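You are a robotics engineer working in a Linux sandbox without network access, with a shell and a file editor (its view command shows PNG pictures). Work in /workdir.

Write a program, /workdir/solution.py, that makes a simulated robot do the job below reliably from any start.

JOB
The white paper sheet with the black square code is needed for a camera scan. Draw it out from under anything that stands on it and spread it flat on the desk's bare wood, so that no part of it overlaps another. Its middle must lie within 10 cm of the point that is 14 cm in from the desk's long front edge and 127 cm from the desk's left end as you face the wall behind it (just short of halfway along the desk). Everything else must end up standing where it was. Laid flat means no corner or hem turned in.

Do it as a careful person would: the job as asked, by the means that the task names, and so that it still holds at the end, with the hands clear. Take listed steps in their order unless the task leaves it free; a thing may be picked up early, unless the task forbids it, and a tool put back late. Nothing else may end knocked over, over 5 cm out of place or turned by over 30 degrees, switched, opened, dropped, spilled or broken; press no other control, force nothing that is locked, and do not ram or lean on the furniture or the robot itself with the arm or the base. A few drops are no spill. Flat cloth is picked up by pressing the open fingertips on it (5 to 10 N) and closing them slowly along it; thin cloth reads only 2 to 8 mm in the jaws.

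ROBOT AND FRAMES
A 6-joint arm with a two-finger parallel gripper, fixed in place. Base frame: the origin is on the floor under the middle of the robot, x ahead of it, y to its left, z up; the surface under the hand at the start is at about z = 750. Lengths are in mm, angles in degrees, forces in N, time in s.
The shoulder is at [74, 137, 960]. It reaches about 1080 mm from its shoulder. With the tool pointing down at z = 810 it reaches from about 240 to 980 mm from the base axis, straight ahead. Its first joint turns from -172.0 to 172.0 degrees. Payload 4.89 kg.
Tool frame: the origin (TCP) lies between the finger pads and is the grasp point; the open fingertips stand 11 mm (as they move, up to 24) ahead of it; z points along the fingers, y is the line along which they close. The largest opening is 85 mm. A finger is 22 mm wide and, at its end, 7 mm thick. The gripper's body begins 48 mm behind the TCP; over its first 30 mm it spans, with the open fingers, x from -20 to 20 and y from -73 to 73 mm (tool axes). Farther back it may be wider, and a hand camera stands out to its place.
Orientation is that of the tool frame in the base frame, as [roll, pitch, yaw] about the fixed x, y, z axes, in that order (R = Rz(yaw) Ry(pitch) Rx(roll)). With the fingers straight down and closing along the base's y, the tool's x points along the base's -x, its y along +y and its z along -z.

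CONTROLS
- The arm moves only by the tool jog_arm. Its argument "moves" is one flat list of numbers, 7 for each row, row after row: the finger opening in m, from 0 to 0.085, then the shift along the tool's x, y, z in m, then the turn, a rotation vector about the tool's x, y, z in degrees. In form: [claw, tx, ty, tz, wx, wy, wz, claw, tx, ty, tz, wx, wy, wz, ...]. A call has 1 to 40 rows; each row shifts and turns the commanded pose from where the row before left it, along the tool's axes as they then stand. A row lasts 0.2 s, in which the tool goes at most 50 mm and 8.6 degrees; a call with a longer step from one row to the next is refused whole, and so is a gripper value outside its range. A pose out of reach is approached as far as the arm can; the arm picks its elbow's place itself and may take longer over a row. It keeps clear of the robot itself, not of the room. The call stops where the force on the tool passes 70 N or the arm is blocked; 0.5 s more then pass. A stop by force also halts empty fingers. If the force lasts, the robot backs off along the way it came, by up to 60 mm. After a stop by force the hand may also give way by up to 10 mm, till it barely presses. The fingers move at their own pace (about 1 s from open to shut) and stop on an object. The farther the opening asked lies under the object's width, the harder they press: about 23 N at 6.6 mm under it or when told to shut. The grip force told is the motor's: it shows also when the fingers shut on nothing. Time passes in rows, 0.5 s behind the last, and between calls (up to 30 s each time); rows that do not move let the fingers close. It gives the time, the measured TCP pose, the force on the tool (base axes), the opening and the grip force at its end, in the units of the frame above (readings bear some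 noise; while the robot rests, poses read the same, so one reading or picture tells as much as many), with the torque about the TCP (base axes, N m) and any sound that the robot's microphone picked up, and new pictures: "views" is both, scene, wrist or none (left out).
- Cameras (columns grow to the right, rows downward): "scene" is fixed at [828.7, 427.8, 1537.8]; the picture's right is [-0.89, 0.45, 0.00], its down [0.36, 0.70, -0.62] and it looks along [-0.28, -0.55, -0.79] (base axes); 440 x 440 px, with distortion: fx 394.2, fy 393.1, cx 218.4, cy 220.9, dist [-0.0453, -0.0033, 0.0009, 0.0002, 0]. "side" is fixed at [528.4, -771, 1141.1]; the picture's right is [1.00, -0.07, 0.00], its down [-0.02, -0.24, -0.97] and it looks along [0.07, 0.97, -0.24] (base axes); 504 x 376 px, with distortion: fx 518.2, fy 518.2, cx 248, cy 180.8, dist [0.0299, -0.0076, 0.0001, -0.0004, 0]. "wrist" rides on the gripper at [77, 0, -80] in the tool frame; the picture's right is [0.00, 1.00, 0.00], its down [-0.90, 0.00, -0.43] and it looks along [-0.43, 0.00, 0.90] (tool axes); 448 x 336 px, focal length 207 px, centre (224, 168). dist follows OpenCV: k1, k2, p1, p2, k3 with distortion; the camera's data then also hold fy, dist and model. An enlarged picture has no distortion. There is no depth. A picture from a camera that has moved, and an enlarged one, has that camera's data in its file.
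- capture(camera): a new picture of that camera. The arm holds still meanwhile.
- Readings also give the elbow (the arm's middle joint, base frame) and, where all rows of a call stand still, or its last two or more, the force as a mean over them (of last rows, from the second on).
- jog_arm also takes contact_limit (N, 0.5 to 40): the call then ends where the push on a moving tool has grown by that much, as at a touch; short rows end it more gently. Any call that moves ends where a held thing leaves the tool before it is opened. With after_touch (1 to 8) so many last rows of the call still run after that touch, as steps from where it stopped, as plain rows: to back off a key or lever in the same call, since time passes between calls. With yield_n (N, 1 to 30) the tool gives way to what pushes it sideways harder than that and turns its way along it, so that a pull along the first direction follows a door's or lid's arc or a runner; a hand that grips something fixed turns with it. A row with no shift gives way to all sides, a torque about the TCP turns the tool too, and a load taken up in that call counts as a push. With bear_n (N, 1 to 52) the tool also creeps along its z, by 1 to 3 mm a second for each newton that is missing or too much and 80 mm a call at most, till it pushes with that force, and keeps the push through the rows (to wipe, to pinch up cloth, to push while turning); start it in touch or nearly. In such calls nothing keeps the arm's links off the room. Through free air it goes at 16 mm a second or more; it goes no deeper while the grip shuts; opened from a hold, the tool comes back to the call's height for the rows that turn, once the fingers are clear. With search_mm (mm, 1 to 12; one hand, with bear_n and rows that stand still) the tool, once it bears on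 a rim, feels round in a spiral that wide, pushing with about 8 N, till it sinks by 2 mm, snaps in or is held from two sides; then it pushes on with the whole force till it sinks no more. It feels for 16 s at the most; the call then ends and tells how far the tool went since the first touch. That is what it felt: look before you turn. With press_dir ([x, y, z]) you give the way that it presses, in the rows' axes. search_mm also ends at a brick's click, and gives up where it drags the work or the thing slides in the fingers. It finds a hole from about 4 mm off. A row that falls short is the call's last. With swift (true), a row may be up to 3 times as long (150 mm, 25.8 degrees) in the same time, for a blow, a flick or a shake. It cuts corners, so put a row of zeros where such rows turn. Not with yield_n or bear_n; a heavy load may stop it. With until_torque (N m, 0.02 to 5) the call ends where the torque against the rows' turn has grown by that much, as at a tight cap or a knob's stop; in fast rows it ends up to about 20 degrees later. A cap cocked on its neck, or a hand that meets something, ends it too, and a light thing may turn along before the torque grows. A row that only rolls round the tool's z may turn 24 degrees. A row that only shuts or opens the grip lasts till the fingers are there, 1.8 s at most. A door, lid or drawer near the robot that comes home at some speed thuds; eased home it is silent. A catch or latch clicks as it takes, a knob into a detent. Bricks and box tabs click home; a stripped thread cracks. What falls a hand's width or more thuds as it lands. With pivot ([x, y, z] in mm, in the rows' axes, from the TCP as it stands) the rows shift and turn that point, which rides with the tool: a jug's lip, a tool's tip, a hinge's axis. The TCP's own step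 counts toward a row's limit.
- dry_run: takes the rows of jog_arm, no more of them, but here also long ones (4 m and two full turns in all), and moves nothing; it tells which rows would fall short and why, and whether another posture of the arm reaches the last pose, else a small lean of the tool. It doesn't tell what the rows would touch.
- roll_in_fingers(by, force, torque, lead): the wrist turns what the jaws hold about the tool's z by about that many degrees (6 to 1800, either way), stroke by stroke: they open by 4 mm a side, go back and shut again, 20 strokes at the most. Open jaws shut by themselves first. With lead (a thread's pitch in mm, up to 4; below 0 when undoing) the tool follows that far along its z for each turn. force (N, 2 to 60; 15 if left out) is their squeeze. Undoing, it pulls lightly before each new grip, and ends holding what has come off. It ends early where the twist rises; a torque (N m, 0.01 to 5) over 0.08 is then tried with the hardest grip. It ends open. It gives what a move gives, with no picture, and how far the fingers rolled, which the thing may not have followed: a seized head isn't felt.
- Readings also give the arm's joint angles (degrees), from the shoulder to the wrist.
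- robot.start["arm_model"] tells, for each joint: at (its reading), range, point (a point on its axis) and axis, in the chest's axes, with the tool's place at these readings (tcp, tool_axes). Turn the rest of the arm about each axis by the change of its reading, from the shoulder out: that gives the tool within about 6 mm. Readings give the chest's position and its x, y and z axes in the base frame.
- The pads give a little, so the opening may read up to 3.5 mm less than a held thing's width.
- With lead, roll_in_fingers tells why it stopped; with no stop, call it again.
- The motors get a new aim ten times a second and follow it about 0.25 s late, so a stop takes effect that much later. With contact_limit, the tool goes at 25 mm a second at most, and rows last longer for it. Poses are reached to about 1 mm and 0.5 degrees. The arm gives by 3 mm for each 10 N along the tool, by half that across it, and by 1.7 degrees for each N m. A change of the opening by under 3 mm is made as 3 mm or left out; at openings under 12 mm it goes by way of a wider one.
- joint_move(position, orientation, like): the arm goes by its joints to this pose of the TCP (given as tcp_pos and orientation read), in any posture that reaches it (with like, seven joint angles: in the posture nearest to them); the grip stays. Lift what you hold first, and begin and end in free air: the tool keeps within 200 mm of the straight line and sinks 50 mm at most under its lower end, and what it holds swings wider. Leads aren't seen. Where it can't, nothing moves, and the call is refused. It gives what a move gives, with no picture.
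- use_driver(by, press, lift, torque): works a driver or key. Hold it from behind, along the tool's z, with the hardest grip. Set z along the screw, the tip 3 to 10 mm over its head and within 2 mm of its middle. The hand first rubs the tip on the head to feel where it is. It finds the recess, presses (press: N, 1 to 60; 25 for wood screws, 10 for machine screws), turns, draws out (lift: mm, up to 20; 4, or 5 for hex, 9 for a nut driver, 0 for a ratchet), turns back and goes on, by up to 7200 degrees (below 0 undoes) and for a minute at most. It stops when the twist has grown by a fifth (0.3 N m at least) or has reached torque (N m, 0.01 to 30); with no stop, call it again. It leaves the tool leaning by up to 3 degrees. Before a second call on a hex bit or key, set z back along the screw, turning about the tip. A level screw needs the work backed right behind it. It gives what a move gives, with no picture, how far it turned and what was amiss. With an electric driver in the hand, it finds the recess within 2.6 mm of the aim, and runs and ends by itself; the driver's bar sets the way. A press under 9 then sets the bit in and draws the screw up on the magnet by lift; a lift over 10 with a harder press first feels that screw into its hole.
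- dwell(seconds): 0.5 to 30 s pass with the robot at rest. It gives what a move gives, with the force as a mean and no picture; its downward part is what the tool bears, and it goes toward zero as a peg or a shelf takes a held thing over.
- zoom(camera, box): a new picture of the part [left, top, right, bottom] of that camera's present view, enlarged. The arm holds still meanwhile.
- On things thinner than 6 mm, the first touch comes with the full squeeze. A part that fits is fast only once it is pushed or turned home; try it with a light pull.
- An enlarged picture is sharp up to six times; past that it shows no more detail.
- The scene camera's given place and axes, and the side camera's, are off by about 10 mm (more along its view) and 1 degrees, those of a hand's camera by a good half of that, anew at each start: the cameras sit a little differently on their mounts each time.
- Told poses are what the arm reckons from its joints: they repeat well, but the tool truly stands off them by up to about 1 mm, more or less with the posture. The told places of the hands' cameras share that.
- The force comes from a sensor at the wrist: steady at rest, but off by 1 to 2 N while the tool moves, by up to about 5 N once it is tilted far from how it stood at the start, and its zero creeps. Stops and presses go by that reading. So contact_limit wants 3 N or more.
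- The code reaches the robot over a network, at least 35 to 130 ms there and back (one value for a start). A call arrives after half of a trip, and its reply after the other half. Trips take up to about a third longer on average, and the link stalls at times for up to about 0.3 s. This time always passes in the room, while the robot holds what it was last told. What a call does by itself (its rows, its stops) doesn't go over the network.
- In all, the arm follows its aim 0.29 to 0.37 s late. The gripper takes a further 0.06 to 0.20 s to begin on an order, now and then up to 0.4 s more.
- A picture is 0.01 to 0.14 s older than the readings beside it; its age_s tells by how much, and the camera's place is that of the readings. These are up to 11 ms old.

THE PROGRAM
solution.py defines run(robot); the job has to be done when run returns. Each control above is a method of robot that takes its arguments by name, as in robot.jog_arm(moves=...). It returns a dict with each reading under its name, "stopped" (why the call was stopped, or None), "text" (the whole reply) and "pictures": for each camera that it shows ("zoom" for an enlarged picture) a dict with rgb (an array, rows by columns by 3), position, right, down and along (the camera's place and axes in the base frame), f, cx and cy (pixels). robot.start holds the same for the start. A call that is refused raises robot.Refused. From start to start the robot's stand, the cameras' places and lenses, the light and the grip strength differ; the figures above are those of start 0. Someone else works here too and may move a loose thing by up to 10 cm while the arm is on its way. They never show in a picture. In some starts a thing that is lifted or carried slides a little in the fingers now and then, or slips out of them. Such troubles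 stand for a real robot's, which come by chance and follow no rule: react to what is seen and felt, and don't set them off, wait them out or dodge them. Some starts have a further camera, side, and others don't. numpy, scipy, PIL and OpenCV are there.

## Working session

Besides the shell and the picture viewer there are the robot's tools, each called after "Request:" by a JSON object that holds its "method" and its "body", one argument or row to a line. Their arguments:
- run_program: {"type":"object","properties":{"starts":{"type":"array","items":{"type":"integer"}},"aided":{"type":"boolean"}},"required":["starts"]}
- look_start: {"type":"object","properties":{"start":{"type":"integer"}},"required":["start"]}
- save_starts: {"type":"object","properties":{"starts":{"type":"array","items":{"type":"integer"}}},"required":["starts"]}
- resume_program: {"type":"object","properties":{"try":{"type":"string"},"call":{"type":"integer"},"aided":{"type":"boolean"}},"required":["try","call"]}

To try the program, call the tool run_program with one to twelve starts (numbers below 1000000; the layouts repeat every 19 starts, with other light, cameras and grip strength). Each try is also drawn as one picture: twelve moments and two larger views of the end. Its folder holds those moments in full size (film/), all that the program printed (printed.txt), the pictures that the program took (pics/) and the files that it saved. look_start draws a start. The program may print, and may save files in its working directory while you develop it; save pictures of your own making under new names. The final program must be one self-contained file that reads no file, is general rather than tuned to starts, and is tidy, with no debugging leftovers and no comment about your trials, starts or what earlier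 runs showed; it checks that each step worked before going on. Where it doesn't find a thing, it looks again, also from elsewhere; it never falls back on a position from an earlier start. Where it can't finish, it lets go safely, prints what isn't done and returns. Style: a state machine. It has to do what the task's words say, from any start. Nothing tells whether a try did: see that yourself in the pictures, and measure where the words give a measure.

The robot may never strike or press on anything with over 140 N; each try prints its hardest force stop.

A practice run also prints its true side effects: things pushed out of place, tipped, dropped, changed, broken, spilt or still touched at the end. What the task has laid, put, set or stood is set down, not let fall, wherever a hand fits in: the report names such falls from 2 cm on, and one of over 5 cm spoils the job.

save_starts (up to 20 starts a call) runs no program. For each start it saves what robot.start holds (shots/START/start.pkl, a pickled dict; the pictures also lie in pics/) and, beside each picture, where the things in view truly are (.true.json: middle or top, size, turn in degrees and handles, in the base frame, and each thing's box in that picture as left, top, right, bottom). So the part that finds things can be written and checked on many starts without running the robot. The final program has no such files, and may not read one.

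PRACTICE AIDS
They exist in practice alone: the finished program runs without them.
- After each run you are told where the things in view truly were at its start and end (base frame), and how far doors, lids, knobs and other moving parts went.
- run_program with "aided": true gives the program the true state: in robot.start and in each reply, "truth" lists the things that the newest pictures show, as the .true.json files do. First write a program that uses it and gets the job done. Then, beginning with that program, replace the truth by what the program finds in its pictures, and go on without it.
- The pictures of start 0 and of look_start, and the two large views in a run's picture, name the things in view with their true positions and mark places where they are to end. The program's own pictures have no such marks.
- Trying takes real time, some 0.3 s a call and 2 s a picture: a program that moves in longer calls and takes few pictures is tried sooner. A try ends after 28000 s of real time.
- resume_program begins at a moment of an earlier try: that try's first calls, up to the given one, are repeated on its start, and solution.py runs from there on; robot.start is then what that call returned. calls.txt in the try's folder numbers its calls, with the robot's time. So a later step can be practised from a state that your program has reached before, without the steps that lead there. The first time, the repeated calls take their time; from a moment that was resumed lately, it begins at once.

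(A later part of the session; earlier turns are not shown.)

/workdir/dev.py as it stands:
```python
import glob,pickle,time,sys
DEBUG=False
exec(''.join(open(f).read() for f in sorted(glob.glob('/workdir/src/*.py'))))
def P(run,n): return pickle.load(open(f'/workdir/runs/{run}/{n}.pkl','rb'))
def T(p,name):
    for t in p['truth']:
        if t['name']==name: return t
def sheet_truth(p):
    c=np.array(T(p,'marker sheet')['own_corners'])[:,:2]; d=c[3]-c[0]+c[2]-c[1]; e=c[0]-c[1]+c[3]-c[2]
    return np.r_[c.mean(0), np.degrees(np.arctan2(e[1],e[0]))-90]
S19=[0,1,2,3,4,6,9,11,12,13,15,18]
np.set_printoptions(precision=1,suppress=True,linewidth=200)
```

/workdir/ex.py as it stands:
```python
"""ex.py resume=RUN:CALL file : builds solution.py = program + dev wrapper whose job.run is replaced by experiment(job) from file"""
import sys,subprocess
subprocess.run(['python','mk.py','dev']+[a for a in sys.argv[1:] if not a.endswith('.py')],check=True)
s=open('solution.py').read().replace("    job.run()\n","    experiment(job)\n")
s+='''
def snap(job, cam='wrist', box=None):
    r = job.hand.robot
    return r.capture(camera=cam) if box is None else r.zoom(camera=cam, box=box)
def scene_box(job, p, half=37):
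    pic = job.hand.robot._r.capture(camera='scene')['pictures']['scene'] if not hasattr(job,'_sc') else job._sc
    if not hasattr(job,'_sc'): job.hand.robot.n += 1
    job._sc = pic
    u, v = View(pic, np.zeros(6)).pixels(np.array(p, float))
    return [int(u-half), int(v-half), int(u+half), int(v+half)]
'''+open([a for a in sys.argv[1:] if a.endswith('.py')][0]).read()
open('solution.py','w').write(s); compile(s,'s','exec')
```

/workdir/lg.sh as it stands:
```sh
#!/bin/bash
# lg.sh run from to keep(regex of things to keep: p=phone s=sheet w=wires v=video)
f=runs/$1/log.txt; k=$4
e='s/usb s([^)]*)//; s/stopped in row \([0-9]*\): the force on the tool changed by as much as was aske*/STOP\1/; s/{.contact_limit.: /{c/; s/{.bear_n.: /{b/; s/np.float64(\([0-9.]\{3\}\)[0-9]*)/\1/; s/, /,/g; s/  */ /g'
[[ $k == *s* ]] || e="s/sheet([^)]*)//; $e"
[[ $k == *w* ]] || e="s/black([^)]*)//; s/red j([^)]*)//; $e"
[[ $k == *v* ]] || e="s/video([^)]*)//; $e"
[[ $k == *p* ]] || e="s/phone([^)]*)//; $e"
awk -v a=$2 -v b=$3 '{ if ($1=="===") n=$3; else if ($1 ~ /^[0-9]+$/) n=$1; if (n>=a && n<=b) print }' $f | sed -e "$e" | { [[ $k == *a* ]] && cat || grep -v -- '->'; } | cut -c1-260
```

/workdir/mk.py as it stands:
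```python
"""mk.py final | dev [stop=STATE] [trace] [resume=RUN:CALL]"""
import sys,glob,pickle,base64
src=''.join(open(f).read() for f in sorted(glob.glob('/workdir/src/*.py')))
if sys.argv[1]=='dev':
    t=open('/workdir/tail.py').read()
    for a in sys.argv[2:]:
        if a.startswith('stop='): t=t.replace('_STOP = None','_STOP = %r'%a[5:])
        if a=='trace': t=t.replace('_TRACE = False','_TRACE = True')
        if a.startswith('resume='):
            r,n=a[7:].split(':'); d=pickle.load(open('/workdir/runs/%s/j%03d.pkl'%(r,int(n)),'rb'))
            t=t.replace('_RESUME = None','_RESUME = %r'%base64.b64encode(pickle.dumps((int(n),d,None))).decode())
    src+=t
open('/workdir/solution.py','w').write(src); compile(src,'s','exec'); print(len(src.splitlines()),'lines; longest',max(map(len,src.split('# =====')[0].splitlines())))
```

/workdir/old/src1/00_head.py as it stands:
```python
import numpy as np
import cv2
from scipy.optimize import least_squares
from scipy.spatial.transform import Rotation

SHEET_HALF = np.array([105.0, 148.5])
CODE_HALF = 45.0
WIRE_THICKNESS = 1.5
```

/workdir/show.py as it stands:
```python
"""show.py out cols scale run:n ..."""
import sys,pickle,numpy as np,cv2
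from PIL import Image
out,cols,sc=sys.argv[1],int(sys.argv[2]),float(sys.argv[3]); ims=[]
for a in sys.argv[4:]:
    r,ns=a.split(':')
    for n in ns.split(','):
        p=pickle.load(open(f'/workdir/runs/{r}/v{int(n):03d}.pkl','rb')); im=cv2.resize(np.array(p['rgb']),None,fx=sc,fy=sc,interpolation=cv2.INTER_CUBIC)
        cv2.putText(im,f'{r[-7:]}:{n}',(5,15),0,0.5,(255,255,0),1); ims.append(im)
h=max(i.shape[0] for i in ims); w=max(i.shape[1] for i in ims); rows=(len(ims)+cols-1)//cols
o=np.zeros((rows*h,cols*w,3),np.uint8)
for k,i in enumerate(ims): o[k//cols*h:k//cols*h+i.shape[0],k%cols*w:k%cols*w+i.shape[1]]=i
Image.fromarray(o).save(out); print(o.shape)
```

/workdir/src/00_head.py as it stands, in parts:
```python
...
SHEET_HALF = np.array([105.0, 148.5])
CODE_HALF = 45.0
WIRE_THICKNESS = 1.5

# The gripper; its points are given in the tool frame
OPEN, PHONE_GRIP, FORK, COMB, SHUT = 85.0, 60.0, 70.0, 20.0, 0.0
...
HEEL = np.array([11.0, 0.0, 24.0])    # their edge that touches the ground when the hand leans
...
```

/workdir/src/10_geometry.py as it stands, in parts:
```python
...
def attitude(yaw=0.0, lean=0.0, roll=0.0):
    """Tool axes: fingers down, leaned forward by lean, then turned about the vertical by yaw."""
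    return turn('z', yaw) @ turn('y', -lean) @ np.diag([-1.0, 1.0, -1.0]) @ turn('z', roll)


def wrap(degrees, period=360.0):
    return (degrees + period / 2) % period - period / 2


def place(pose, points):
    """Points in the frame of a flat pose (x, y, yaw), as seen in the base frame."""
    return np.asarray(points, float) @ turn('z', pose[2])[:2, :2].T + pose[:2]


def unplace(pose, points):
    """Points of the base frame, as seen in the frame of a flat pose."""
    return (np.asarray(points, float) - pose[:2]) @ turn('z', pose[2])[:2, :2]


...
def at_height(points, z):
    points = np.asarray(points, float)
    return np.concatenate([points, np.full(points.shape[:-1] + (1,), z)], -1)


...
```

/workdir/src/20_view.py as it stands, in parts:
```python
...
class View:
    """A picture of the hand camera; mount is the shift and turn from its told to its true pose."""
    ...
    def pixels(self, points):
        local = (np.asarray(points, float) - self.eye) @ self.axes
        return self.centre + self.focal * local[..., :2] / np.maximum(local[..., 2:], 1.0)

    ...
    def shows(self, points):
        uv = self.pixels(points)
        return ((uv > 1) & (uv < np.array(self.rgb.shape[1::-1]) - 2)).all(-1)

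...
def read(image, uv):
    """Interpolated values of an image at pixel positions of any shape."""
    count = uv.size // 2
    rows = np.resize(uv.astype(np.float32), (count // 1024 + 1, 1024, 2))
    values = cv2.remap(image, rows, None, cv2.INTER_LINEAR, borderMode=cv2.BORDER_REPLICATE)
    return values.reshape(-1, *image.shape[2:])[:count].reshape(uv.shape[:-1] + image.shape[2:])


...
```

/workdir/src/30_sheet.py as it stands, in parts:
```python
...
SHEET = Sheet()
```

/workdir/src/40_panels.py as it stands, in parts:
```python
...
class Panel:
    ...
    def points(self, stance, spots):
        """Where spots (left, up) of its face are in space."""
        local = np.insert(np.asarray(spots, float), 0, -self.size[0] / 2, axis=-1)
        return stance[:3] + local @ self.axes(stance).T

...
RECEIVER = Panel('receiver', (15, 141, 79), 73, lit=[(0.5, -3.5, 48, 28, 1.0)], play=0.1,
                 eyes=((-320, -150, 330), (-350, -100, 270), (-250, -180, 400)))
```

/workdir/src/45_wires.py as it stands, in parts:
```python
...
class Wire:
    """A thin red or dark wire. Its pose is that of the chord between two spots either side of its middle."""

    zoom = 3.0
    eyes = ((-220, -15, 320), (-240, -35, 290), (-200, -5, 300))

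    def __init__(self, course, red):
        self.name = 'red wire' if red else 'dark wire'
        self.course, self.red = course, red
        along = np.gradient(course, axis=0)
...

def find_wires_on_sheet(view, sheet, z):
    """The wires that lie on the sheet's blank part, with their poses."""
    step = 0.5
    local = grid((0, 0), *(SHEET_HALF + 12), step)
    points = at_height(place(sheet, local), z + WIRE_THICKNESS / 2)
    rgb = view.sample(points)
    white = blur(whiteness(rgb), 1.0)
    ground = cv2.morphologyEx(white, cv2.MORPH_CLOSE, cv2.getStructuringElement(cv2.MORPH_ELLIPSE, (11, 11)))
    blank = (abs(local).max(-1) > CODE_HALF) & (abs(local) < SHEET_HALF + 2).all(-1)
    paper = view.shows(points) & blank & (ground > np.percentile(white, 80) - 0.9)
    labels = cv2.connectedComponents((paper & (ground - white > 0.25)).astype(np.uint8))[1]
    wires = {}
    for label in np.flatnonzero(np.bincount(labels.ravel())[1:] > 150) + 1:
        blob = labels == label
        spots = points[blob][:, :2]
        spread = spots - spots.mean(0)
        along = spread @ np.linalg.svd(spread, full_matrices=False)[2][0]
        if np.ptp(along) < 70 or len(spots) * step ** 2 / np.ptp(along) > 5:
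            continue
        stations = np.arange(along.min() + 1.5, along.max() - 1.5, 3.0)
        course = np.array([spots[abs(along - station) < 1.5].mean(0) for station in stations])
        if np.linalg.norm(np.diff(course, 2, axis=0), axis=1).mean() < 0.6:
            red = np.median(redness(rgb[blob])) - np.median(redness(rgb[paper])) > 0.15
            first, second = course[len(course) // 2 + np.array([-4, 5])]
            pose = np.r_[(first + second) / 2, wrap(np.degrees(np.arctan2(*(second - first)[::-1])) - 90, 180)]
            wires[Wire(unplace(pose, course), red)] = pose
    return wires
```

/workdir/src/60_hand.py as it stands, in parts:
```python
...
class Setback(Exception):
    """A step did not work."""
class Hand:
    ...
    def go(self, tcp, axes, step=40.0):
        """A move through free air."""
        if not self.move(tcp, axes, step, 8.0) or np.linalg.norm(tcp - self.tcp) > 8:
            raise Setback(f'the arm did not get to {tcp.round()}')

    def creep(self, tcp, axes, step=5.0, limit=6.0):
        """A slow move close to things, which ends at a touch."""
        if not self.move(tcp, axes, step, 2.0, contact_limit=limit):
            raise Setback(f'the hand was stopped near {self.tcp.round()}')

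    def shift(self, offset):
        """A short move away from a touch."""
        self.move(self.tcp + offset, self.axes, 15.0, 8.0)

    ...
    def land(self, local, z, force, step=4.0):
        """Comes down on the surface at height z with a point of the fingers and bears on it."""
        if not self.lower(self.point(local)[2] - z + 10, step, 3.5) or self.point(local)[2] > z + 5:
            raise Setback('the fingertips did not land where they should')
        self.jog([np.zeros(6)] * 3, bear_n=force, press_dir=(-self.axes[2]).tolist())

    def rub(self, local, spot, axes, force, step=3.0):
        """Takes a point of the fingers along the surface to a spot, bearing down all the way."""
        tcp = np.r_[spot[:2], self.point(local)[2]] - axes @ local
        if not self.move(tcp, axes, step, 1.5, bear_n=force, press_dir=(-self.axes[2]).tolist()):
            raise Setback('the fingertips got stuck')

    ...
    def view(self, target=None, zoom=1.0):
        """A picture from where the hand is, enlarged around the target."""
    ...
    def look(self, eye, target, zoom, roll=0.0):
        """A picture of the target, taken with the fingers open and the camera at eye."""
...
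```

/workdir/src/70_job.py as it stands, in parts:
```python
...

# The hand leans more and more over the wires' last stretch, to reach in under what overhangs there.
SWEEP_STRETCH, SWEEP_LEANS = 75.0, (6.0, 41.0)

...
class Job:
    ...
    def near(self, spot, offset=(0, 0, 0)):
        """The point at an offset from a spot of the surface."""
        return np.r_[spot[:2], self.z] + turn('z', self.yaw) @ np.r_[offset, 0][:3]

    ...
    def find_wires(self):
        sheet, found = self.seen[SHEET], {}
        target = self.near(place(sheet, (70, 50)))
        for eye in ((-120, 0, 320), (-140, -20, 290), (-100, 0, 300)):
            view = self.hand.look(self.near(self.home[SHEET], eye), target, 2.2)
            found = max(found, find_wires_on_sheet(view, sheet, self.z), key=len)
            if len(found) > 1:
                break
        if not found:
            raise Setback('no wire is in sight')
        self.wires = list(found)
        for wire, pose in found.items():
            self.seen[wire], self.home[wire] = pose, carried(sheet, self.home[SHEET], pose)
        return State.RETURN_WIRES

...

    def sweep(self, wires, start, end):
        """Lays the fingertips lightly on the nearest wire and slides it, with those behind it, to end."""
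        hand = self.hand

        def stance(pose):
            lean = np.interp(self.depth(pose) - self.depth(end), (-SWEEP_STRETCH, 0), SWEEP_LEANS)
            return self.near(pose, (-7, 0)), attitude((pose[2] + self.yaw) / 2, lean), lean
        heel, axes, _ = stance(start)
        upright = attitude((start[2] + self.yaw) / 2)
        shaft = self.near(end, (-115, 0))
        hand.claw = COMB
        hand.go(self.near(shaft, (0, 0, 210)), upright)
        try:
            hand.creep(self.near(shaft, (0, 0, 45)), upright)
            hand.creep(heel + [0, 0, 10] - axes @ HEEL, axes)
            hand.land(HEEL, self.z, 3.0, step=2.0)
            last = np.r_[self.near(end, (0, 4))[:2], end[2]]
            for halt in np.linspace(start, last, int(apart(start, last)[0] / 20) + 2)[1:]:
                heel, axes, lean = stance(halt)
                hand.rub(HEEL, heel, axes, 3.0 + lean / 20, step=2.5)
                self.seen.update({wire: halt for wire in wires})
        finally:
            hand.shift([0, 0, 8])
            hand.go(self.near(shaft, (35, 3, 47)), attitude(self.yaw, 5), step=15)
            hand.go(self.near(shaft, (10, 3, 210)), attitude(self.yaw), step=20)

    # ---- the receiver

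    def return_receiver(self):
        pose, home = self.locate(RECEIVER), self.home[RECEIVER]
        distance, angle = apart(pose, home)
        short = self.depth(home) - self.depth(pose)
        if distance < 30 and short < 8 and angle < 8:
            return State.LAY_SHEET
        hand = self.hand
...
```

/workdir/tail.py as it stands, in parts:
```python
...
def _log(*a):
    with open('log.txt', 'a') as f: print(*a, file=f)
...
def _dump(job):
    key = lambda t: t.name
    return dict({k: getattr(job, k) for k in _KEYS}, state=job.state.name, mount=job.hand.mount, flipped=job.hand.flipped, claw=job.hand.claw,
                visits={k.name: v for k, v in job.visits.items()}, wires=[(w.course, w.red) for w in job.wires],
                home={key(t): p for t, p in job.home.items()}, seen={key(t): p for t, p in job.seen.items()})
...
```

View /workdir/pics/a.png

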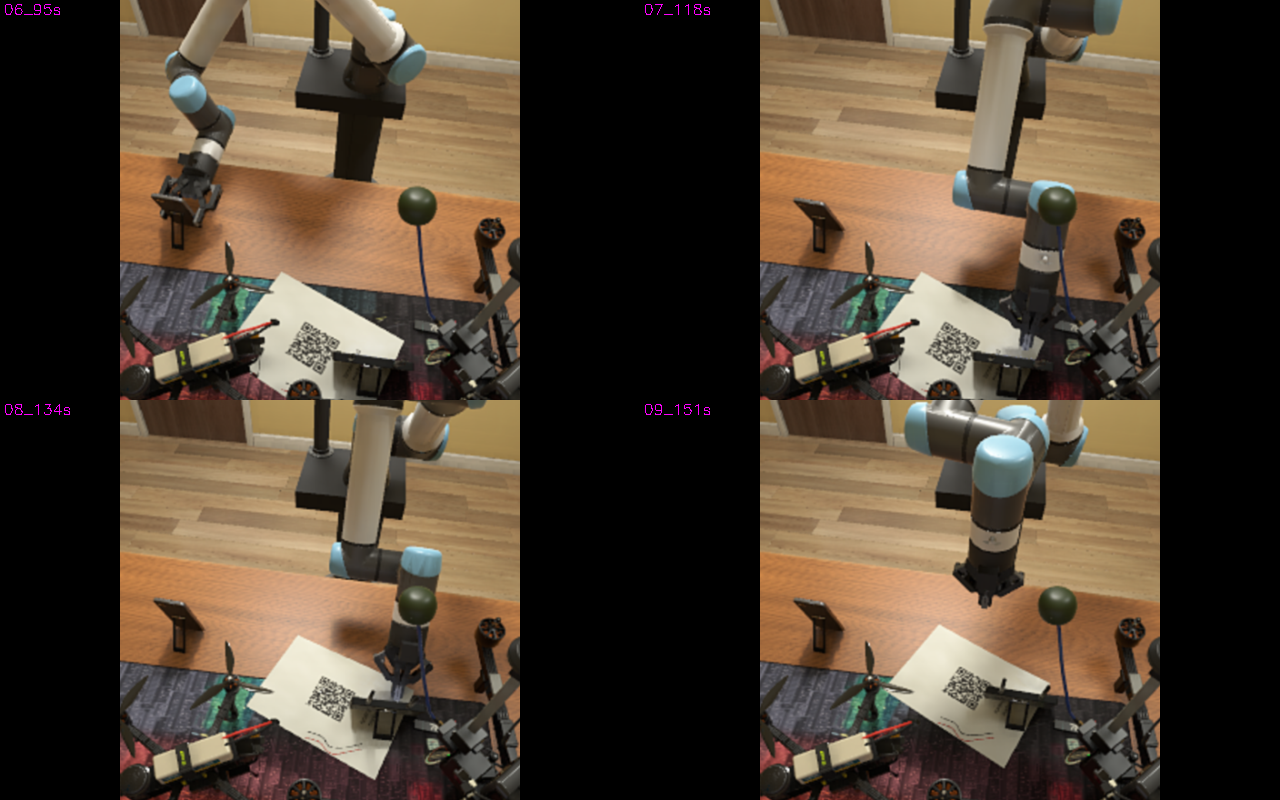

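```bash
cd /workdir && cat > e1.py <<'E'
def experiment(job):
    hand = job.hand
    job.find_wires()
    end = min((job.home[w] for w in job.wires), key=job.depth)
    start = min((job.seen[w] for w in job.wires), key=job.depth)
    start = job.near(start, (3.5, 4)); end = job.near(end, (3.5, 5))
    _log('start', start, 'end', end)
    def looks():
        for eye, off, zoom in (((-220, -10, 320), -65, 2.6), ((-200, -10, 290), -15, 3.8)):
            hand.look(job.near(end, eye), job.near(end, (off, 0)), zoom)
    looks()
    up = attitude(job.yaw - 3)
    shaft = job.near(end, (-120, 0))
    hand.claw = COMB
    hand.go(job.near(shaft, (0, 0, 210)), up)
    hand.creep(job.near(shaft, (0, 0, 45)), up)
    hand.creep(job.near(start, (-10, 0, 10)) - up @ HEEL, up)
    hand.land(HEEL, job.z, 3.0, step=2.0)
    hand.rub(HEEL, job.near(end, (-85, 0)), up, 3.0, step=STEP)
    hand.shift([0, 0, 8])
    ax = attitude(job.yaw - 3, 25)
    hand.creep(job.near(end, (-100, 0, 8)) - ax @ HEEL, ax)
    hand.land(HEEL, job.z, 4.0, step=2.0)
    for x, lean in ((-75, 30), (-50, 35), (-25, 39), (-6, 41)):
        hand.rub(HEEL, job.near(end, (x, 0)), attitude(job.yaw - 3, lean), 4.0, step=3)
    hand.shift([0, 0, 8])
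    hand.go(job.near(shaft, (35, 0, 47)), attitude(job.yaw, 5), step=15)
    hand.go(job.near(shaft, (10, 0, 210)), attitude(job.yaw), step=20)
    looks()
    _pk.dump(_dump(job), open('j%03d.pkl' % hand.robot.n, 'wb'))
STEP = 6.0
E
python ex.py trace resume=023_start3:87 e1.py
```

```text
1109 lines; longest 113
```

Request:
{"method": "resume_program", "body": {
  "try": "023_start3",
  "call": 87,
  "aided": true
}}

```text
start 3: the program crashed; ended at 171 s after 9 calls; force stops 0; side effects: phone was pushed out of place; heavy drone is still touched; picture: runs/027_start3/film.png
truly, at the start (base frame, mm): marker sheet middle [917.0, 63.0, 753.0], its own corners [[877.0, 240.0, 753.0], [763.0, -34.0, 753.0], [957.0, -115.0, 753.0], [1071.0, 159.0, 754.0]], 100% lying open; desk front strip top [600.0, -320.0, 750.0], turned -90.0 degrees; aisle side propeller middle [851.0, -90.0, 870.0], turned -90.0 degrees; aisle side small motor middle [857.0, -106.0, 857.0], turned to 0.0 degrees (shut 0.0, open 360.0)
truly, at the end (base frame, mm): marker sheet middle [783.0, 72.0, 752.0], its own corners [[748.0, 250.0, 753.0], [627.0, -21.0, 750.0], [818.0, -106.0, 753.0], [939.0, 165.0, 753.0]], 100% lying open; desk front strip top [600.0, -320.0, 750.0], turned -90.0 degrees; inner whip aerial middle [830.0, 139.0, 875.0], turned to -0.1 degrees (shut 0.0, open 75.0); outer whip aerial middle [832.0, 215.0, 877.0], turned to -0.1 degrees (shut 0.0, open 75.0); receiver power button middle [807.0, 119.0, 825.0], slid to -0.0 (shut 0.0, open 1.0); video receiver middle [808.0, 181.0, 793.0], turned -91.0 degrees; receiver search button middle [803.0, 119.0, 811.0], slid to -0.0 (shut 0.0, open 1.0); receiver band button middle [799.0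, 119.0, 798.0], slid to -0.0 (shut 0.0, open 1.0); receiver channel button middle [795.0, 119.0, 784.0], slid to -0.0 (shut 0.0, open 1.0); receiver stand middle [848.0, 180.0, 770.0], turned to 58.0 degrees (shut 0.0, open 58.0); receiver record button middle [791.0, 119.0, 771.0], slid to -0.0 (shut 0.0, open 1.0); black jumper wire middle [876.0, 82.0, 754.0]; usb stick middle [843.0, 294.0, 758.0], turned -4.0 degrees; red jumper wire middle [886.0, 80.0, 754.0]; inner heavy motor middle [973.0, 70.0, 864.0], turned to 0.0 degrees (shut 0.0, open 360.0); heavy drone middle [996.0, 431.0, 952.0], turned -96.0 degrees
truly, parts that move: aisle side small motor turns from 0 (shut) to 360 (open) degrees: 0 at the start, 0 to 0 on the way, 0 at the end; inner whip aerial turns from 0 (shut) to 75 (open) degrees: -0.1 at the start, -0.1 to -0.1 on the way, -0.1 at the end; receiver power button slides from 0 (shut) to 1 (open) mm: -0 at the start, -0 to -0 on the way, -0 at the end; receiver search button slides from 0 (shut) to 1 (open) mm: -0 at the start, -0 to -0 on the way, -0 at the end; receiver band button slides from 0 (shut) to 1 (open) mm: -0 at the start, -0 to -0 on the way, -0 at the end; receiver channel button slides from 0 (shut) to 1 (open) mm: -0 at the start, -0 to -0 on the way, -0 at the end; outer whip aerial turns from 0 (shut) to 75 (open) degrees: -0.1 at the start, -0.1 to -0.1 on the way, -0.1 at the end; receiver record button slides from 0 (shut) to 1 (open) mm: -0 at the start, -0 to -0 on the way, -0 at the end
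Traceback (most recent call last):
  File "solution.py", line 1109, in run
    experiment(job)
    ~~~~~~~~~~^^^^^
  File "solution.py", line 1135, in experiment
    hand.creep(job.near(shaft, (0, 0, 45)), up)
    ~~~~~~~~~~^^^^^^^^^^^^^^^^^^^^^^^^^^^^^^^^^
  File "solution.py", line 527, in creep
    raise Setback(f'the hand was stopped near {self.tcp.round()}')
<run_path>.Setback: the hand was stopped near [810. 175. 872.]
```

```bash
cd /workdir && for r in 027_start3; do ./lg.sh $r 0 999 sw | grep -E "\{|start" ; done; ls runs/027_start3/*.pkl | xargs -n1 basename | tr '\n' ' '
```

```text
start [793.5 188.8 752.9] end [925. 180. 752.9]
 96 170.9 jog [810.5,174.9,872.0] [-179.9,1.2,176.8] F [-0.6,-0.1,0.2] op 20.1 0.0 {c6.0} stopped in row 23: the arm was blocked (forearm on something outside); sheet(783,72,-24.1 top754 open1.0) black(876,82,754) red j(886,80,754)
v090.pkl v092.pkl v094.pkl 
```

```bash
cd /workdir && cat > t20.py <<'E'
from dev import *
from PIL import Image
ims=[]
for r,j,ns in (('027_start3','023_start3',(90,)),('025_start3','023_start3',(90,)),('026_start1','023_start1',(90,))):
    d=P(j,'j087')
    for n in ns:
        v=View(P(r,'v%03d'%n),d['mount'])
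        f=find_wires_on_sheet(v,d['seen']['sheet'],d['z'])
        print(r,n,[(w.name,len(w.course),p) for w,p in f.items()])
        im=cv2.resize(v.rgb.astype(np.uint8),None,fx=1,fy=1)
        for w,p in f.items():
            for u in v.pixels(at_height(place(p,w.course),754)): cv2.circle(im,tuple(u.round().astype(int)),1,(0,255,0),-1)
        ims.append(im)
Image.fromarray(np.hstack(ims)).save('pics/a.png')
E
python t20.py
```

```text
027_start3 90 [('dark wire', 27, array([790. , 184.8,  -1. ])), ('dark wire', 37, array([881.7,  78. , -19.3])), ('red wire', 39, array([892.9,  75.9, -21.6]))]
025_start3 90 [('dark wire', 37, array([881.6,  78. , -19.5])), ('red wire', 39, array([892.7,  76. , -21.5]))]
026_start1 90 [('dark wire', 37, array([882.7, -20.9, -21.5])), ('red wire', 39, array([894.8, -23.7, -23.5]))]
```

View /workdir/pics/a.png

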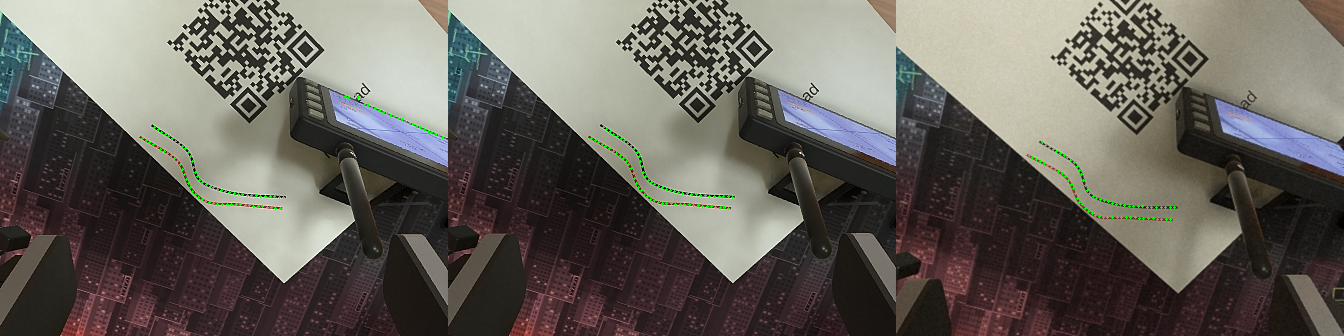

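```bash
cd /workdir && python - <<'E'
s=open('src/45_wires.py').read()
s=s.replace('''def find_wires_on_sheet(view, sheet, z):
    """The wires that lie on the sheet's blank part, with their poses."""''','''def find_wires_on_sheet(view, sheet, receiver, z):
    """The wires that lie on the sheet's blank part, clear of the receiver, with their poses."""''')
s=s.replace("""    paper = view.shows(points) & blank & (ground > np.percentile(white, 80) - 0.9)
""","""    ahead, left = np.moveaxis(unplace(receiver, points[..., :2]), -1, 0)
    clear = (ahead > RECEIVER_DEPTH) | (left < -RECEIVER.size[1] / 2 - 10)
    paper = view.shows(points) & blank & clear & (ground > np.percentile(white, 80) - 0.9)
""")
s=s.replace("""            first, second = course[len(course) // 2 + np.array([-4, 5])]
            pose = np.r_[(first + second) / 2, wrap(np.degrees(np.arctan2(*(second - first)[::-1])) - 90, 180)]
""","""            middle = np.arange(-5, 6) + len(course) // 2
            chords = (course[middle - 4] + course[middle + 4]) / 2
            pose = np.r_[chords[unplace(receiver, chords)[:, 0].argmax()], 0.0]
""")
s=s.replace('''Its pose is that of the chord between two spots either side of its middle.''','''Its pose is that of the bow near its middle, where two fingertips can push it.''')
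open('src/45_wires.py','w').write(s)
s=open('src/00_head.py').read()
s=s.replace("WIRE_THICKNESS = 1.5\n","WIRE_THICKNESS = 1.5\nRECEIVER_DEPTH = 58.0                 # from its middle to the foot of its stand\n")
open('src/00_head.py','w').write(s)
s=open('src/70_job.py').read()
s=s.replace("find_wires_on_sheet(view, sheet, self.z)","find_wires_on_sheet(view, sheet, self.seen[RECEIVER], self.z)")
open('src/70_job.py','w').write(s)
s=open('t20.py').read().replace("d['seen']['sheet'],d['z']","d['seen']['sheet'],d['seen']['receiver'],d['z']").replace("for r,j,ns in (","for r,j,ns in (('023_start1','023_start1',(89,91,93,95)),('023_start3','023_start3',(89,99,101)),")
open('t20.py','w').write(s)
s=open('e1.py').read().replace("start = job.near(start, (3.5, 4)); end = job.near(end, (3.5, 5))","start = job.near(start); end = job.near(end); assert 860 < start[0] < 900 and abs(job.seen[RECEIVER][1] - start[1] - 100) < 10")
open('e1.py','w').write(s)
E
python t20.py; python ex.py trace resume=023_start3:87 e1.py
```

```text
023_start1 89 [('dark wire', 37, array([887.2, -11.4,   0. ])), ('red wire', 39, array([898.3, -13.3,   0. ]))]
023_start1 91 [('dark wire', 37, array([887.6, -11. ,   0. ])), ('red wire', 39, array([898.6, -13.4,   0. ]))]
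023_start1 93 [('dark wire', 37, array([887.7, -10.6,   0. ])), ('red wire', 39, array([898.6, -13.1,   0. ]))]
023_start1 95 [('dark wire', 37, array([887.6, -11. ,   0. ])), ('red wire', 39, array([898.6, -13.4,   0. ]))]
023_start3 89 [('dark wire', 37, array([885.4,  87.9,   0. ])), ('red wire', 39, array([895.3,  86.2,   0. ]))]
023_start3 99 [('dark wire', 37, array([885.6,  87.9,   0. ])), ('red wire', 39, array([895.6,  86.1,   0. ]))]
023_start3 101 [('dark wire', 37, array([885.8,  87.7,   0. ])), ('red wire', 39, array([895.7,  85.9,   0. ]))]
027_start3 90 [('dark wire', 37, array([885.5,  87.9,   0. ])), ('red wire', 39, array([895.4,  86.1,   0. ]))]
025_start3 90 [('dark wire', 37, array([885.3,  88. ,   0. ])), ('red wire', 39, array([895.4,  86.1,   0. ]))]
026_start1 90 [('dark wire', 37, array([886.8, -11. ,   0. ])), ('red wire', 39, array([897.7, -13.6,   0. ]))]
1113 lines; longest 113
```

```bash
cd /workdir && sed -i 's/start = job.near(start); end = job.near(end);/start = job.near(start, (0, -3)); end = job.near(end, (0, -3));/' e1.py && python ex.py trace resume=023_start3:87 e1.py
```

```text
1113 lines; longest 113
```

Request:
{"method": "resume_program", "body": {
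  "try": "023_start3",
  "call": 87,
  "aided": true
}}

```text
start 3: the program ran to its end; ended at 206 s after 28 calls; force stops 0; side effects: phone was pushed out of place; picture: runs/028_start3/film.png
truly, at the start (base frame, mm): marker sheet middle [917.0, 63.0, 753.0], its own corners [[877.0, 240.0, 753.0], [763.0, -34.0, 753.0], [957.0, -115.0, 753.0], [1071.0, 159.0, 754.0]], 100% lying open; desk front strip top [600.0, -320.0, 750.0], turned -90.0 degrees; aisle side propeller middle [851.0, -90.0, 870.0], turned -90.0 degrees; aisle side small motor middle [857.0, -106.0, 857.0], turned to 0.0 degrees (shut 0.0, open 360.0)
truly, at the end (base frame, mm): marker sheet middle [783.0, 72.0, 752.0], its own corners [[748.0, 250.0, 753.0], [627.0, -21.0, 750.0], [819.0, -106.0, 753.0], [940.0, 165.0, 753.0]], 100% lying open; desk front strip top [600.0, -320.0, 750.0], turned -90.0 degrees; inner whip aerial middle [830.0, 139.0, 875.0], turned to -0.1 degrees (shut 0.0, open 75.0); propeller nut middle [1034.0, 64.0, 911.0], turned -90.0 degrees; inner heavy motor middle [1034.0, 64.0, 864.0], turned to 0.0 degrees (shut 0.0, open 360.0); receiver power button middle [808.0, 119.0, 825.0], slid to -0.0 (shut 0.0, open 1.0); outer whip aerial middle [832.0, 215.0, 877.0], turned to -0.1 degrees (shut 0.0, open 75.0); receiver search button middle [803.0, 119.0, 811.0], slid to -0.0 (shut 0.0, open 1.0); inner small motor middle [1071.0, 18.0, 857.0], turned to -0.0 degrees (shut 0.0, open 360.0); lock nut middle [856.0, -106.0, 877.0], turned -90.0 degrees; receiver band button middle [799.0, 119.0, 798.0], slid to -0.0 (shut 0.0, open 1.0); aisle side propeller middle [850.0, -90.0, 870.0], turned -90.0 degrees; aisle side small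 motor middle [856.0, -106.0, 857.0], turned to 0.0 degrees (shut 0.0, open 360.0); black jumper wire middle [899.0, 79.0, 754.0]; receiver channel button middle [795.0, 119.0, 784.0], slid to -0.0 (shut 0.0, open 1.0); cream flight battery middle [984.0, -90.0, 881.0], turned -90.0 degrees
truly, parts that move: aisle side small motor turns from 0 (shut) to 360 (open) degrees: 0 at the start, 0 to 0 on the way, 0 at the end; inner whip aerial turns from 0 (shut) to 75 (open) degrees: -0.1 at the start, -0.1 to -0.1 on the way, -0.1 at the end; receiver power button slides from 0 (shut) to 1 (open) mm: -0 at the start, -0 to -0 on the way, -0 at the end; receiver search button slides from 0 (shut) to 1 (open) mm: -0 at the start, -0 to -0 on the way, -0 at the end; receiver band button slides from 0 (shut) to 1 (open) mm: -0 at the start, -0 to -0 on the way, -0 at the end; receiver channel button slides from 0 (shut) to 1 (open) mm: -0 at the start, -0 to -0 on the way, -0 at the end; outer whip aerial turns from 0 (shut) to 75 (open) degrees: -0.1 at the start, -0.1 to -0.1 on the way, -0.1 at the end; receiver record button slides from 0 (shut) to 1 (open) mm: -0 at the start, -0 to -0 on the way, -0 at the end
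```

```bash
cd /workdir && for r in 028_start3; do ./lg.sh $r 0 999 sw | grep -E "\{|start" ; done; ls runs/028_start3/*.pkl | xargs -n1 basename | tr '\n' ' '
```

```text
start [885.5 84.9 752.9] end [1019.7 77.9 752.9]
 96 173.2 jog [900.7,77.8,797.6] [179.7,-0.2,177.0] F [-0.4,-0.1,0.7] op 20.1 0.0 {c6.0} sheet(783,72,-24.1 top754 open1.0) red j(886,80,754) black(876,82,754) 
 97 174.8 jog [886.4,84.6,786.7] [179.9,0.3,177.0] F [0.3,0.1,0.2] op 20.1 0.0 {c6.0} sheet(783,72,-24.1 top754 open1.0) red j(886,80,754) black(876,82,754) 
 98 176.7 jog [886.1,84.7,778.8] [179.9,0.3,177.0] F [-0.4,-0.1,1.5] op 20.1 0.1 {c3.5} STOP7 sheet(783,72,-24.1 top754 open1.0) red j(886,80,754) black(876,82,754) 
 99 178.1 jog [886.1,84.7,778.7] [179.9,0.3,177.0] F [-0.4,-0.3,2.9] op 20.1 0.1 {b3.0} sheet(783,72,-24.1 top754 open1.0) red j(886,80,754) black(876,82,754) 
100 181.1 jog [944.7,76.8,778.4] [-179.7,-0.1,177.0] F [-1.5,0.2,1.2] op 20.1 0.0 {b3.0} sheet(784,72,-24.1 top754 open1.0) red j(922,76,754) black(898,79,754) 
102 185.4 jog [919.6,78.5,788.2] [-179.9,24.9,177.0] F [1.0,0.2,0.8] op 20.1 0.1 {c6.0} sheet(784,72,-24.1 top754 open1.0) red j(922,76,754) black(898,79,754) 
103 187.3 jog [919.3,78.3,779.4] [-179.9,24.9,177.0] F [0.9,0.3,2.0] op 20.1 0.1 {c3.5} STOP7 sheet(784,72,-24.1 top754 open1.0) red j(922,76,754) black(898,79,754) 
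104 188.7 jog [919.3,78.4,779.3] [-179.9,25.0,177.0] F [-0.1,0.4,5.2] op 20.1 0.0 {b4.0} sheet(784,72,-24.1 top754 open1.0) red j(922,76,754) black(898,79,754) 
105 191.1 jog [941.6,78.3,779.4] [-179.9,29.9,177.3] F [-1.4,0.2,2.9] op 20.1 0.0 {b4.0} sheet(784,72,-24.1 top754 open1.0) red j(939,74,754) black(898,79,754) 
106 193.4 jog [964.7,77.3,779.1] [179.6,34.8,176.8] F [-2.0,0.8,3.1] op 20.1 0.1 {b4.0} sheet(784,72,-24.1 top754 open1.0) red j(963,74,754) black(898,79,754) 
107 195.8 jog [988.2,79.1,778.5] [-179.9,39.2,177.0] F [-2.3,0.3,4.1] op 20.1 0.0 {b4.0} sheet(784,72,-24.1 top754 open1.0) red j(989,75,754) black(899,79,754) 
108 198.0 jog [1006.4,78.1,778.5] [-179.9,41.0,177.5] F [-3.5,1.0,4.8] op 20.1 0.8 {b4.0} sheet(784,72,-24.1 top754 open1.0) red j(1008,74,754) black(899,79,754) 
j115.pkl v090.pkl v092.pkl v094.pkl v113.pkl v115.pkl 
```

```bash
cd /workdir && python - <<'E'
s=open('src/70_job.py').read()
a=s.index("    def sweep(self, wires, start, end):"); b=s.index("    # ---- the receiver")
s=s[:a]+'''    def sweep(self, start, end):
        """Takes the wires from start on to end: under the fingertips off the sheet, then ahead of them."""
        hand, upright = self.hand, attitude(self.yaw + SWEEP_YAW)
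        lane = np.r_[self.near(end, (0, -3))[:2], self.yaw]
        ahead, aside = unplace(lane, start[:2])
        if not (-160 < ahead < 0 and abs(aside) < 25 and unplace(lane, self.seen[RECEIVER][:2])[1] > 85):
            raise Setback('there is no room for the hand at the wires')

        def heel(ahead, up=0.0):
            return self.near(lane, (ahead, np.interp(ahead, (-140, -80), (np.clip(aside, -4, 4), 0)), up))

        def leaning(ahead):
            return attitude(self.yaw + SWEEP_YAW, np.interp(ahead, *SWEEP_LEANS))
        hand.claw = COMB
        hand.go(heel(-120, 210), upright)
        try:
            hand.creep(heel(-120, 45), upright)
            ahead -= 10
            while self.on_sheet(heel(ahead), 12) and ahead < -100:
                hand.creep(heel(ahead, 8) - upright @ HEEL, upright)
                hand.land(HEEL, self.z, 3.0, step=2.0)
                hand.rub(HEEL, heel(ahead + 1.5 * SWEEP_PACE), upright, 3.0, step=2.5)
                hand.shift([0, 0, 8])
                ahead += SWEEP_PACE
            hand.creep(heel(ahead, 8) - leaning(ahead) @ HEEL, leaning(ahead))
            hand.land(HEEL, self.z, 4.0, step=2.0)
            for halt in np.linspace(ahead, -8, 5)[1:]:
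                hand.rub(HEEL, heel(halt), leaning(halt), 4.0)
        finally:
            hand.shift([0, 0, 8])
            hand.go(heel(-90, 47), attitude(self.yaw, 5), step=15)
            hand.go(heel(-112, 210), attitude(self.yaw), step=20)

    def on_sheet(self, spot, margin):
        return (abs(unplace(self.seen[SHEET], spot[..., :2])) < SHEET_HALF + margin).all(-1).any()

'''+s[b:]
s=s.replace('''# The hand leans more and more over the wires' last stretch, to reach in under what overhangs there.
SWEEP_STRETCH, SWEEP_LEANS = 75.0, (6.0, 41.0)''','''# The wires roll under the fingertips, so they are walked off the sheet in short paces. On the mat the hand
# leans more the nearer it comes to their place, to reach in under what overhangs there.
SWEEP_PACE, SWEEP_YAW = 16.0, -3.0
SWEEP_LEANS = ((-100, -50, -8), (25, 35, 41))''')
open('src/70_job.py','w').write(s)
E
cat > e1.py <<'E'
def experiment(job):
    hand = job.hand
    job.find_wires()
    end = min((job.home[w] for w in job.wires), key=job.depth)
    start = min((job.seen[w] for w in job.wires), key=job.depth)
    _log('start', start, 'end', end)
    def looks():
        for eye, off, zoom in (((-220, -10, 320), -65, 2.6), ((-200, -10, 290), -15, 3.8)):
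            hand.look(job.near(end, eye), job.near(end, (off, 0)), zoom)
    looks()
    job.sweep(start, end)
    looks()
    _pk.dump(_dump(job), open('j%03d.pkl' % hand.robot.n, 'wb'))
E
python ex.py trace resume=023_start3:87 e1.py
```

```text
1125 lines; longest 113
```

Request:
{"method": "resume_program", "body": {
  "try": "023_start3",
  "call": 87,
  "aided": true
}}

```text
start 3: the program ran to its end; ended at 222 s after 38 calls; force stops 0; side effects: phone was pushed out of place; picture: runs/029_start3/film.png
truly, at the start (base frame, mm): marker sheet middle [917.0, 63.0, 753.0], its own corners [[877.0, 240.0, 753.0], [763.0, -34.0, 753.0], [957.0, -115.0, 753.0], [1071.0, 159.0, 754.0]], 100% lying open; desk front strip top [600.0, -320.0, 750.0], turned -90.0 degrees; aisle side propeller middle [851.0, -90.0, 870.0], turned -90.0 degrees; aisle side small motor middle [857.0, -106.0, 857.0], turned to 0.0 degrees (shut 0.0, open 360.0)
truly, at the end (base frame, mm): marker sheet middle [783.0, 72.0, 752.0], its own corners [[748.0, 250.0, 753.0], [627.0, -21.0, 750.0], [819.0, -106.0, 753.0], [940.0, 165.0, 753.0]], 100% lying open; desk front strip top [600.0, -320.0, 750.0], turned -90.0 degrees; inner whip aerial middle [830.0, 139.0, 875.0], turned to -0.1 degrees (shut 0.0, open 75.0); propeller nut middle [1034.0, 64.0, 911.0], turned -90.0 degrees; inner heavy motor middle [1034.0, 64.0, 864.0], turned to 0.0 degrees (shut 0.0, open 360.0); receiver power button middle [808.0, 119.0, 825.0], slid to -0.0 (shut 0.0, open 1.0); outer whip aerial middle [832.0, 216.0, 877.0], turned to -0.1 degrees (shut 0.0, open 75.0); receiver search button middle [803.0, 119.0, 811.0], slid to -0.0 (shut 0.0, open 1.0); inner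 small motor middle [1071.0, 18.0, 857.0], turned to -0.0 degrees (shut 0.0, open 360.0); receiver band button middle [799.0, 119.0, 798.0], slid to -0.0 (shut 0.0, open 1.0); lock nut middle [856.0, -106.0, 877.0], turned -90.0 degrees; aisle side propeller middle [850.0, -90.0, 870.0], turned -90.0 degrees; aisle side small motor middle [856.0, -106.0, 857.0], turned to 0.0 degrees (shut 0.0, open 360.0); receiver channel button middle [795.0, 119.0, 784.0], slid to -0.0 (shut 0.0, open 1.0); video receiver middle [808.0, 181.0, 793.0], turned -91.0 degrees; cream flight battery middle [984.0, -90.0, 881.0], turned -90.0 degrees
truly, parts that move: aisle side small motor turns from 0 (shut) to 360 (open) degrees: 0 at the start, 0 to 0 on the way, 0 at the end; inner whip aerial turns from 0 (shut) to 75 (open) degrees: -0.1 at the start, -0.1 to -0.1 on the way, -0.1 at the end; receiver power button slides from 0 (shut) to 1 (open) mm: -0 at the start, -0 to -0 on the way, -0 at the end; receiver search button slides from 0 (shut) to 1 (open) mm: -0 at the start, -0 to -0 on the way, -0 at the end; receiver band button slides from 0 (shut) to 1 (open) mm: -0 at the start, -0 to -0 on the way, -0 at the end; receiver channel button slides from 0 (shut) to 1 (open) mm: -0 at the start, -0 to -0 on the way, -0 at the end; outer whip aerial turns from 0 (shut) to 75 (open) degrees: -0.1 at the start, -0.1 to -0.1 on the way, -0.1 at the end; receiver record button slides from 0 (shut) to 1 (open) mm: -0 at the start, -0 to -0 on the way, -0 at the end
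```

```bash
cd /workdir && python ex.py trace resume=023_start1:87 e1.py
```

```text
1125 lines; longest 113
```

Request:
{"method": "resume_program", "body": {
  "try": "023_start1",
  "call": 87,
  "aided": true
}}

```text
start 1: the program ran to its end; ended at 213 s after 38 calls; force stops 0; side effects: phone was pushed out of place; picture: runs/030_start1/film.png
truly, at the start (base frame, mm): marker sheet middle [917.0, -37.0, 753.0], its own corners [[877.0, 140.0, 753.0], [763.0, -134.0, 753.0], [957.0, -215.0, 753.0], [1071.0, 60.0, 754.0]], 100% lying open; desk front strip top [600.0, -420.0, 750.0], turned -90.0 degrees
truly, at the end (base frame, mm): marker sheet middle [785.0, -28.0, 752.0], its own corners [[752.0, 150.0, 762.0], [629.0, -120.0, 750.0], [820.0, -207.0, 753.0], [942.0, 64.0, 753.0]], 100% lying open; desk front strip top [600.0, -420.0, 750.0], turned -90.0 degrees; inner whip aerial middle [832.0, 39.0, 875.0], turned to -0.1 degrees (shut 0.0, open 75.0); propeller nut middle [1034.0, -36.0, 911.0], turned -90.0 degrees; inner heavy motor middle [1034.0, -36.0, 864.0], turned to 0.0 degrees (shut 0.0, open 360.0); receiver power button middle [810.0, 19.0, 825.0], slid to -0.0 (shut 0.0, open 1.0); outer whip aerial middle [834.0, 115.0, 877.0], turned to -0.2 degrees (shut 0.0, open 75.0); receiver search button middle [806.0, 19.0, 811.0], slid to -0.0 (shut 0.0, open 1.0); receiver band button middle [801.0, 19.0, 798.0], slid to -0.0 (shut 0.0, open 1.0); inner small motor middle [1071.0, -82.0, 857.0], turned to 0.0 degrees (shut 0.0, open 360.0); lock nut middle [856.0, -206.0, 877.0], turned -90.0 degrees; aisle side propeller middle [850.0, -190.0, 870.0], turned -90.0 degrees; receiver channel button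 middle [797.0, 19.0, 784.0], slid to -0.0 (shut 0.0, open 1.0); aisle side small motor middle [856.0, -206.0, 857.0], turned to -0.0 degrees (shut 0.0, open 360.0); video receiver middle [811.0, 81.0, 793.0], turned -91.0 degrees; receiver stand middle [850.0, 80.0, 770.0], turned to 58.0 degrees (shut 0.0, open 58.0)
truly, parts that move: inner whip aerial turns from 0 (shut) to 75 (open) degrees: -0.1 at the start, -0.1 to -0.1 on the way, -0.1 at the end; receiver power button slides from 0 (shut) to 1 (open) mm: -0 at the start, -0 to -0 on the way, -0 at the end; receiver search button slides from 0 (shut) to 1 (open) mm: -0 at the start, -0 to -0 on the way, -0 at the end; receiver band button slides from 0 (shut) to 1 (open) mm: -0 at the start, -0 to -0 on the way, -0 at the end; receiver channel button slides from 0 (shut) to 1 (open) mm: -0 at the start, -0 to -0 on the way, -0 at the end; outer whip aerial turns from 0 (shut) to 75 (open) degrees: -0.1 at the start, -0.2 to -0.1 on the way, -0.2 at the end; receiver record button slides from 0 (shut) to 1 (open) mm: -0 at the start, -0 to -0 on the way, -0 at the end; aisle side small motor turns from 0 (shut) to 360 (open) degrees: -0 at the start, -0 to -0 on the way, -0 at the end
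```

```bash
cd /workdir && for r in 029_start3 030_start1; do ./lg.sh $r 0 999 sw | grep -E "\{b|start" ; done; ls runs/029_start3/*.pkl | xargs -n1 basename | tr '\n' ' '
```

```text
start [885.5 87.9 0. ] end [1019.7 80.9 1.6]
 99 178.2 jog [886.9,80.4,778.7] [180.0,0.1,177.0] F [-0.2,-0.1,2.9] op 20.1 0.0 {b3.0} sheet(783,72,-24.1 top754 open1.0) red j(886,80,754) black(876,82,754) 
100 180.9 jog [909.9,79.9,779.0] [-180.0,-0.2,177.0] F [-1.4,-0.1,1.3] op 20.1 0.0 {b3.0} sheet(783,72,-24.1 top754 open1.0) red j(902,81,754) black(895,81,754) 
104 186.2 jog [903.4,79.6,778.8] [-180.0,-0.1,177.0] F [-0.6,0.1,3.1] op 20.1 0.1 {b3.0} sheet(783,72,-24.1 top754 open1.0) red j(902,81,754) black(895,81,754) 
105 189.0 jog [925.9,78.6,778.7] [-180.0,-0.2,177.0] F [-1.5,0.0,1.1] op 20.1 0.1 {b3.0} sheet(783,72,-24.1 top754 open1.0) red j(917,80,754) black(909,81,754) 
109 194.3 jog [919.5,79.4,778.7] [180.0,0.0,177.5] F [-0.8,-0.2,4.1] op 20.1 0.1 {b3.0} sheet(783,72,-24.1 top754 open1.0) red j(917,80,754) black(909,80,754) 
110 197.1 jog [941.5,77.4,778.6] [-179.9,0.1,177.0] F [-2.1,0.5,3.7] op 20.1 0.6 {b3.0} sheet(783,72,-24.1 top754 open1.0) red j(935,78,754) black(928,79,754) 
114 204.9 jog [923.4,79.7,779.4] [-179.9,25.8,177.1] F [-0.6,0.2,4.6] op 20.1 0.2 {b4.0} sheet(783,72,-24.1 top754 open1.0) black(928,79,754) red j(935,78,754) 
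115 207.0 jog [942.3,77.9,779.5] [179.6,30.0,176.7] F [-0.9,0.8,2.0] op 20.1 0.0 {b4.0} sheet(784,72,-24.1 top754 open1.0) black(941,77,754) red j(944,76,754) 
116 209.2 jog [963.6,77.9,779.1] [-179.8,34.5,177.2] F [-2.7,0.0,4.5] op 20.1 0.0 {b4.0} sheet(784,72,-24.1 top754 open1.0) black(964,77,754) red j(966,76,754) 
117 211.4 jog [983.2,78.5,778.9] [179.9,37.8,177.2] F [-2.0,0.8,3.1] op 20.1 0.1 {b4.0} sheet(784,72,-24.1 top754 open1.0) black(985,77,754) red j(987,76,754) 
118 213.7 jog [1004.7,78.4,778.3] [179.9,41.2,177.1] F [-2.4,1.0,4.0] op 20.1 0.1 {b4.0} sheet(784,72,-24.1 top754 open1.0) black(1007,77,754) red j(1010,76,754) 
start [887. -10.7 0. ] end [1018.2 -16.3 2.1]
 99 170.9 jog [888.2,-16.6,778.7] [-179.9,-0.3,177.1] F [0.4,0.3,3.8] op 20.5 0.2 {b3.0} sheet(784,-28,-24.6 top762 open1.0) red j(889,-21,754) black(877,-18,754) 
100 173.6 jog [911.1,-17.4,778.6] [-179.9,-0.1,177.1] F [-2.0,-0.2,4.9] op 20.5 0.2 {b3.0} sheet(785,-28,-24.5 top762 open1.0) red j(906,-20,754) black(900,-18,754) 
104 178.7 jog [904.7,-16.9,778.8] [-179.9,0.0,177.1] F [-0.3,0.8,3.6] op 20.5 0.4 {b3.0} sheet(785,-28,-24.5 top762 open1.0) red j(906,-20,754) black(900,-18,754) 
105 181.4 jog [926.9,-18.4,778.9] [180.0,0.2,176.6] F [-1.3,0.8,1.8] op 20.5 0.2 {b3.0} sheet(785,-28,-24.6 top762 open1.0) red j(916,-21,754) black(912,-19,754) 
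109 186.6 jog [919.9,-18.2,778.1] [180.0,-0.2,177.1] F [-0.7,0.1,3.4] op 20.5 0.3 {b3.0} sheet(785,-28,-24.6 top762 open1.0) red j(916,-21,754) black(912,-19,754) 
110 189.3 jog [943.2,-19.1,778.9] [180.0,-0.1,177.1] F [-2.5,-0.4,3.3] op 20.5 0.0 {b3.0} sheet(786,-28,-24.4 top762 open1.0) red j(929,-22,754) black(926,-20,754) 
114 197.0 jog [924.7,-18.8,779.8] [179.9,26.6,177.0] F [0.4,-0.3,4.3] op 20.5 0.2 {b4.0} sheet(786,-28,-24.4 top762 open1.0) black(926,-20,754) red j(930,-22,754) 
115 199.1 jog [943.1,-18.6,779.6] [-180.0,30.3,176.9] F [-0.6,-0.6,2.1] op 20.5 0.1 {b4.0} sheet(786,-28,-24.4 top762 open1.0) black(941,-21,754) red j(944,-24,754) 
116 201.2 jog [962.8,-18.7,779.3] [179.9,34.9,176.8] F [-0.6,-0.7,1.7] op 20.5 0.1 {b4.0} sheet(786,-28,-24.4 top762 open1.0) black(963,-22,754) red j(965,-23,754) 
117 203.2 jog [982.2,-19.6,779.0] [179.9,37.8,176.7] F [-2.8,-0.5,4.9] op 20.5 0.1 {b4.0} sheet(786,-28,-24.4 top762 open1.0) black(983,-22,754) red j(986,-24,754) 
118 205.3 jog [1003.4,-17.8,778.7] [-179.7,41.4,177.4] F [-2.3,-0.7,4.5] op 20.5 0.0 {b4.0} sheet(786,-28,-24.4 top762 open1.0) black(1005,-21,754) red j(1008,-23,754) 
j125.pkl v090.pkl v092.pkl v094.pkl v123.pkl v125.pkl 
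```

```bash
cd /workdir && python show.py pics/a.png 3 1 029_start3:94,123,125 030_start1:94,123,125
```

```text
(672, 1344, 3)
```

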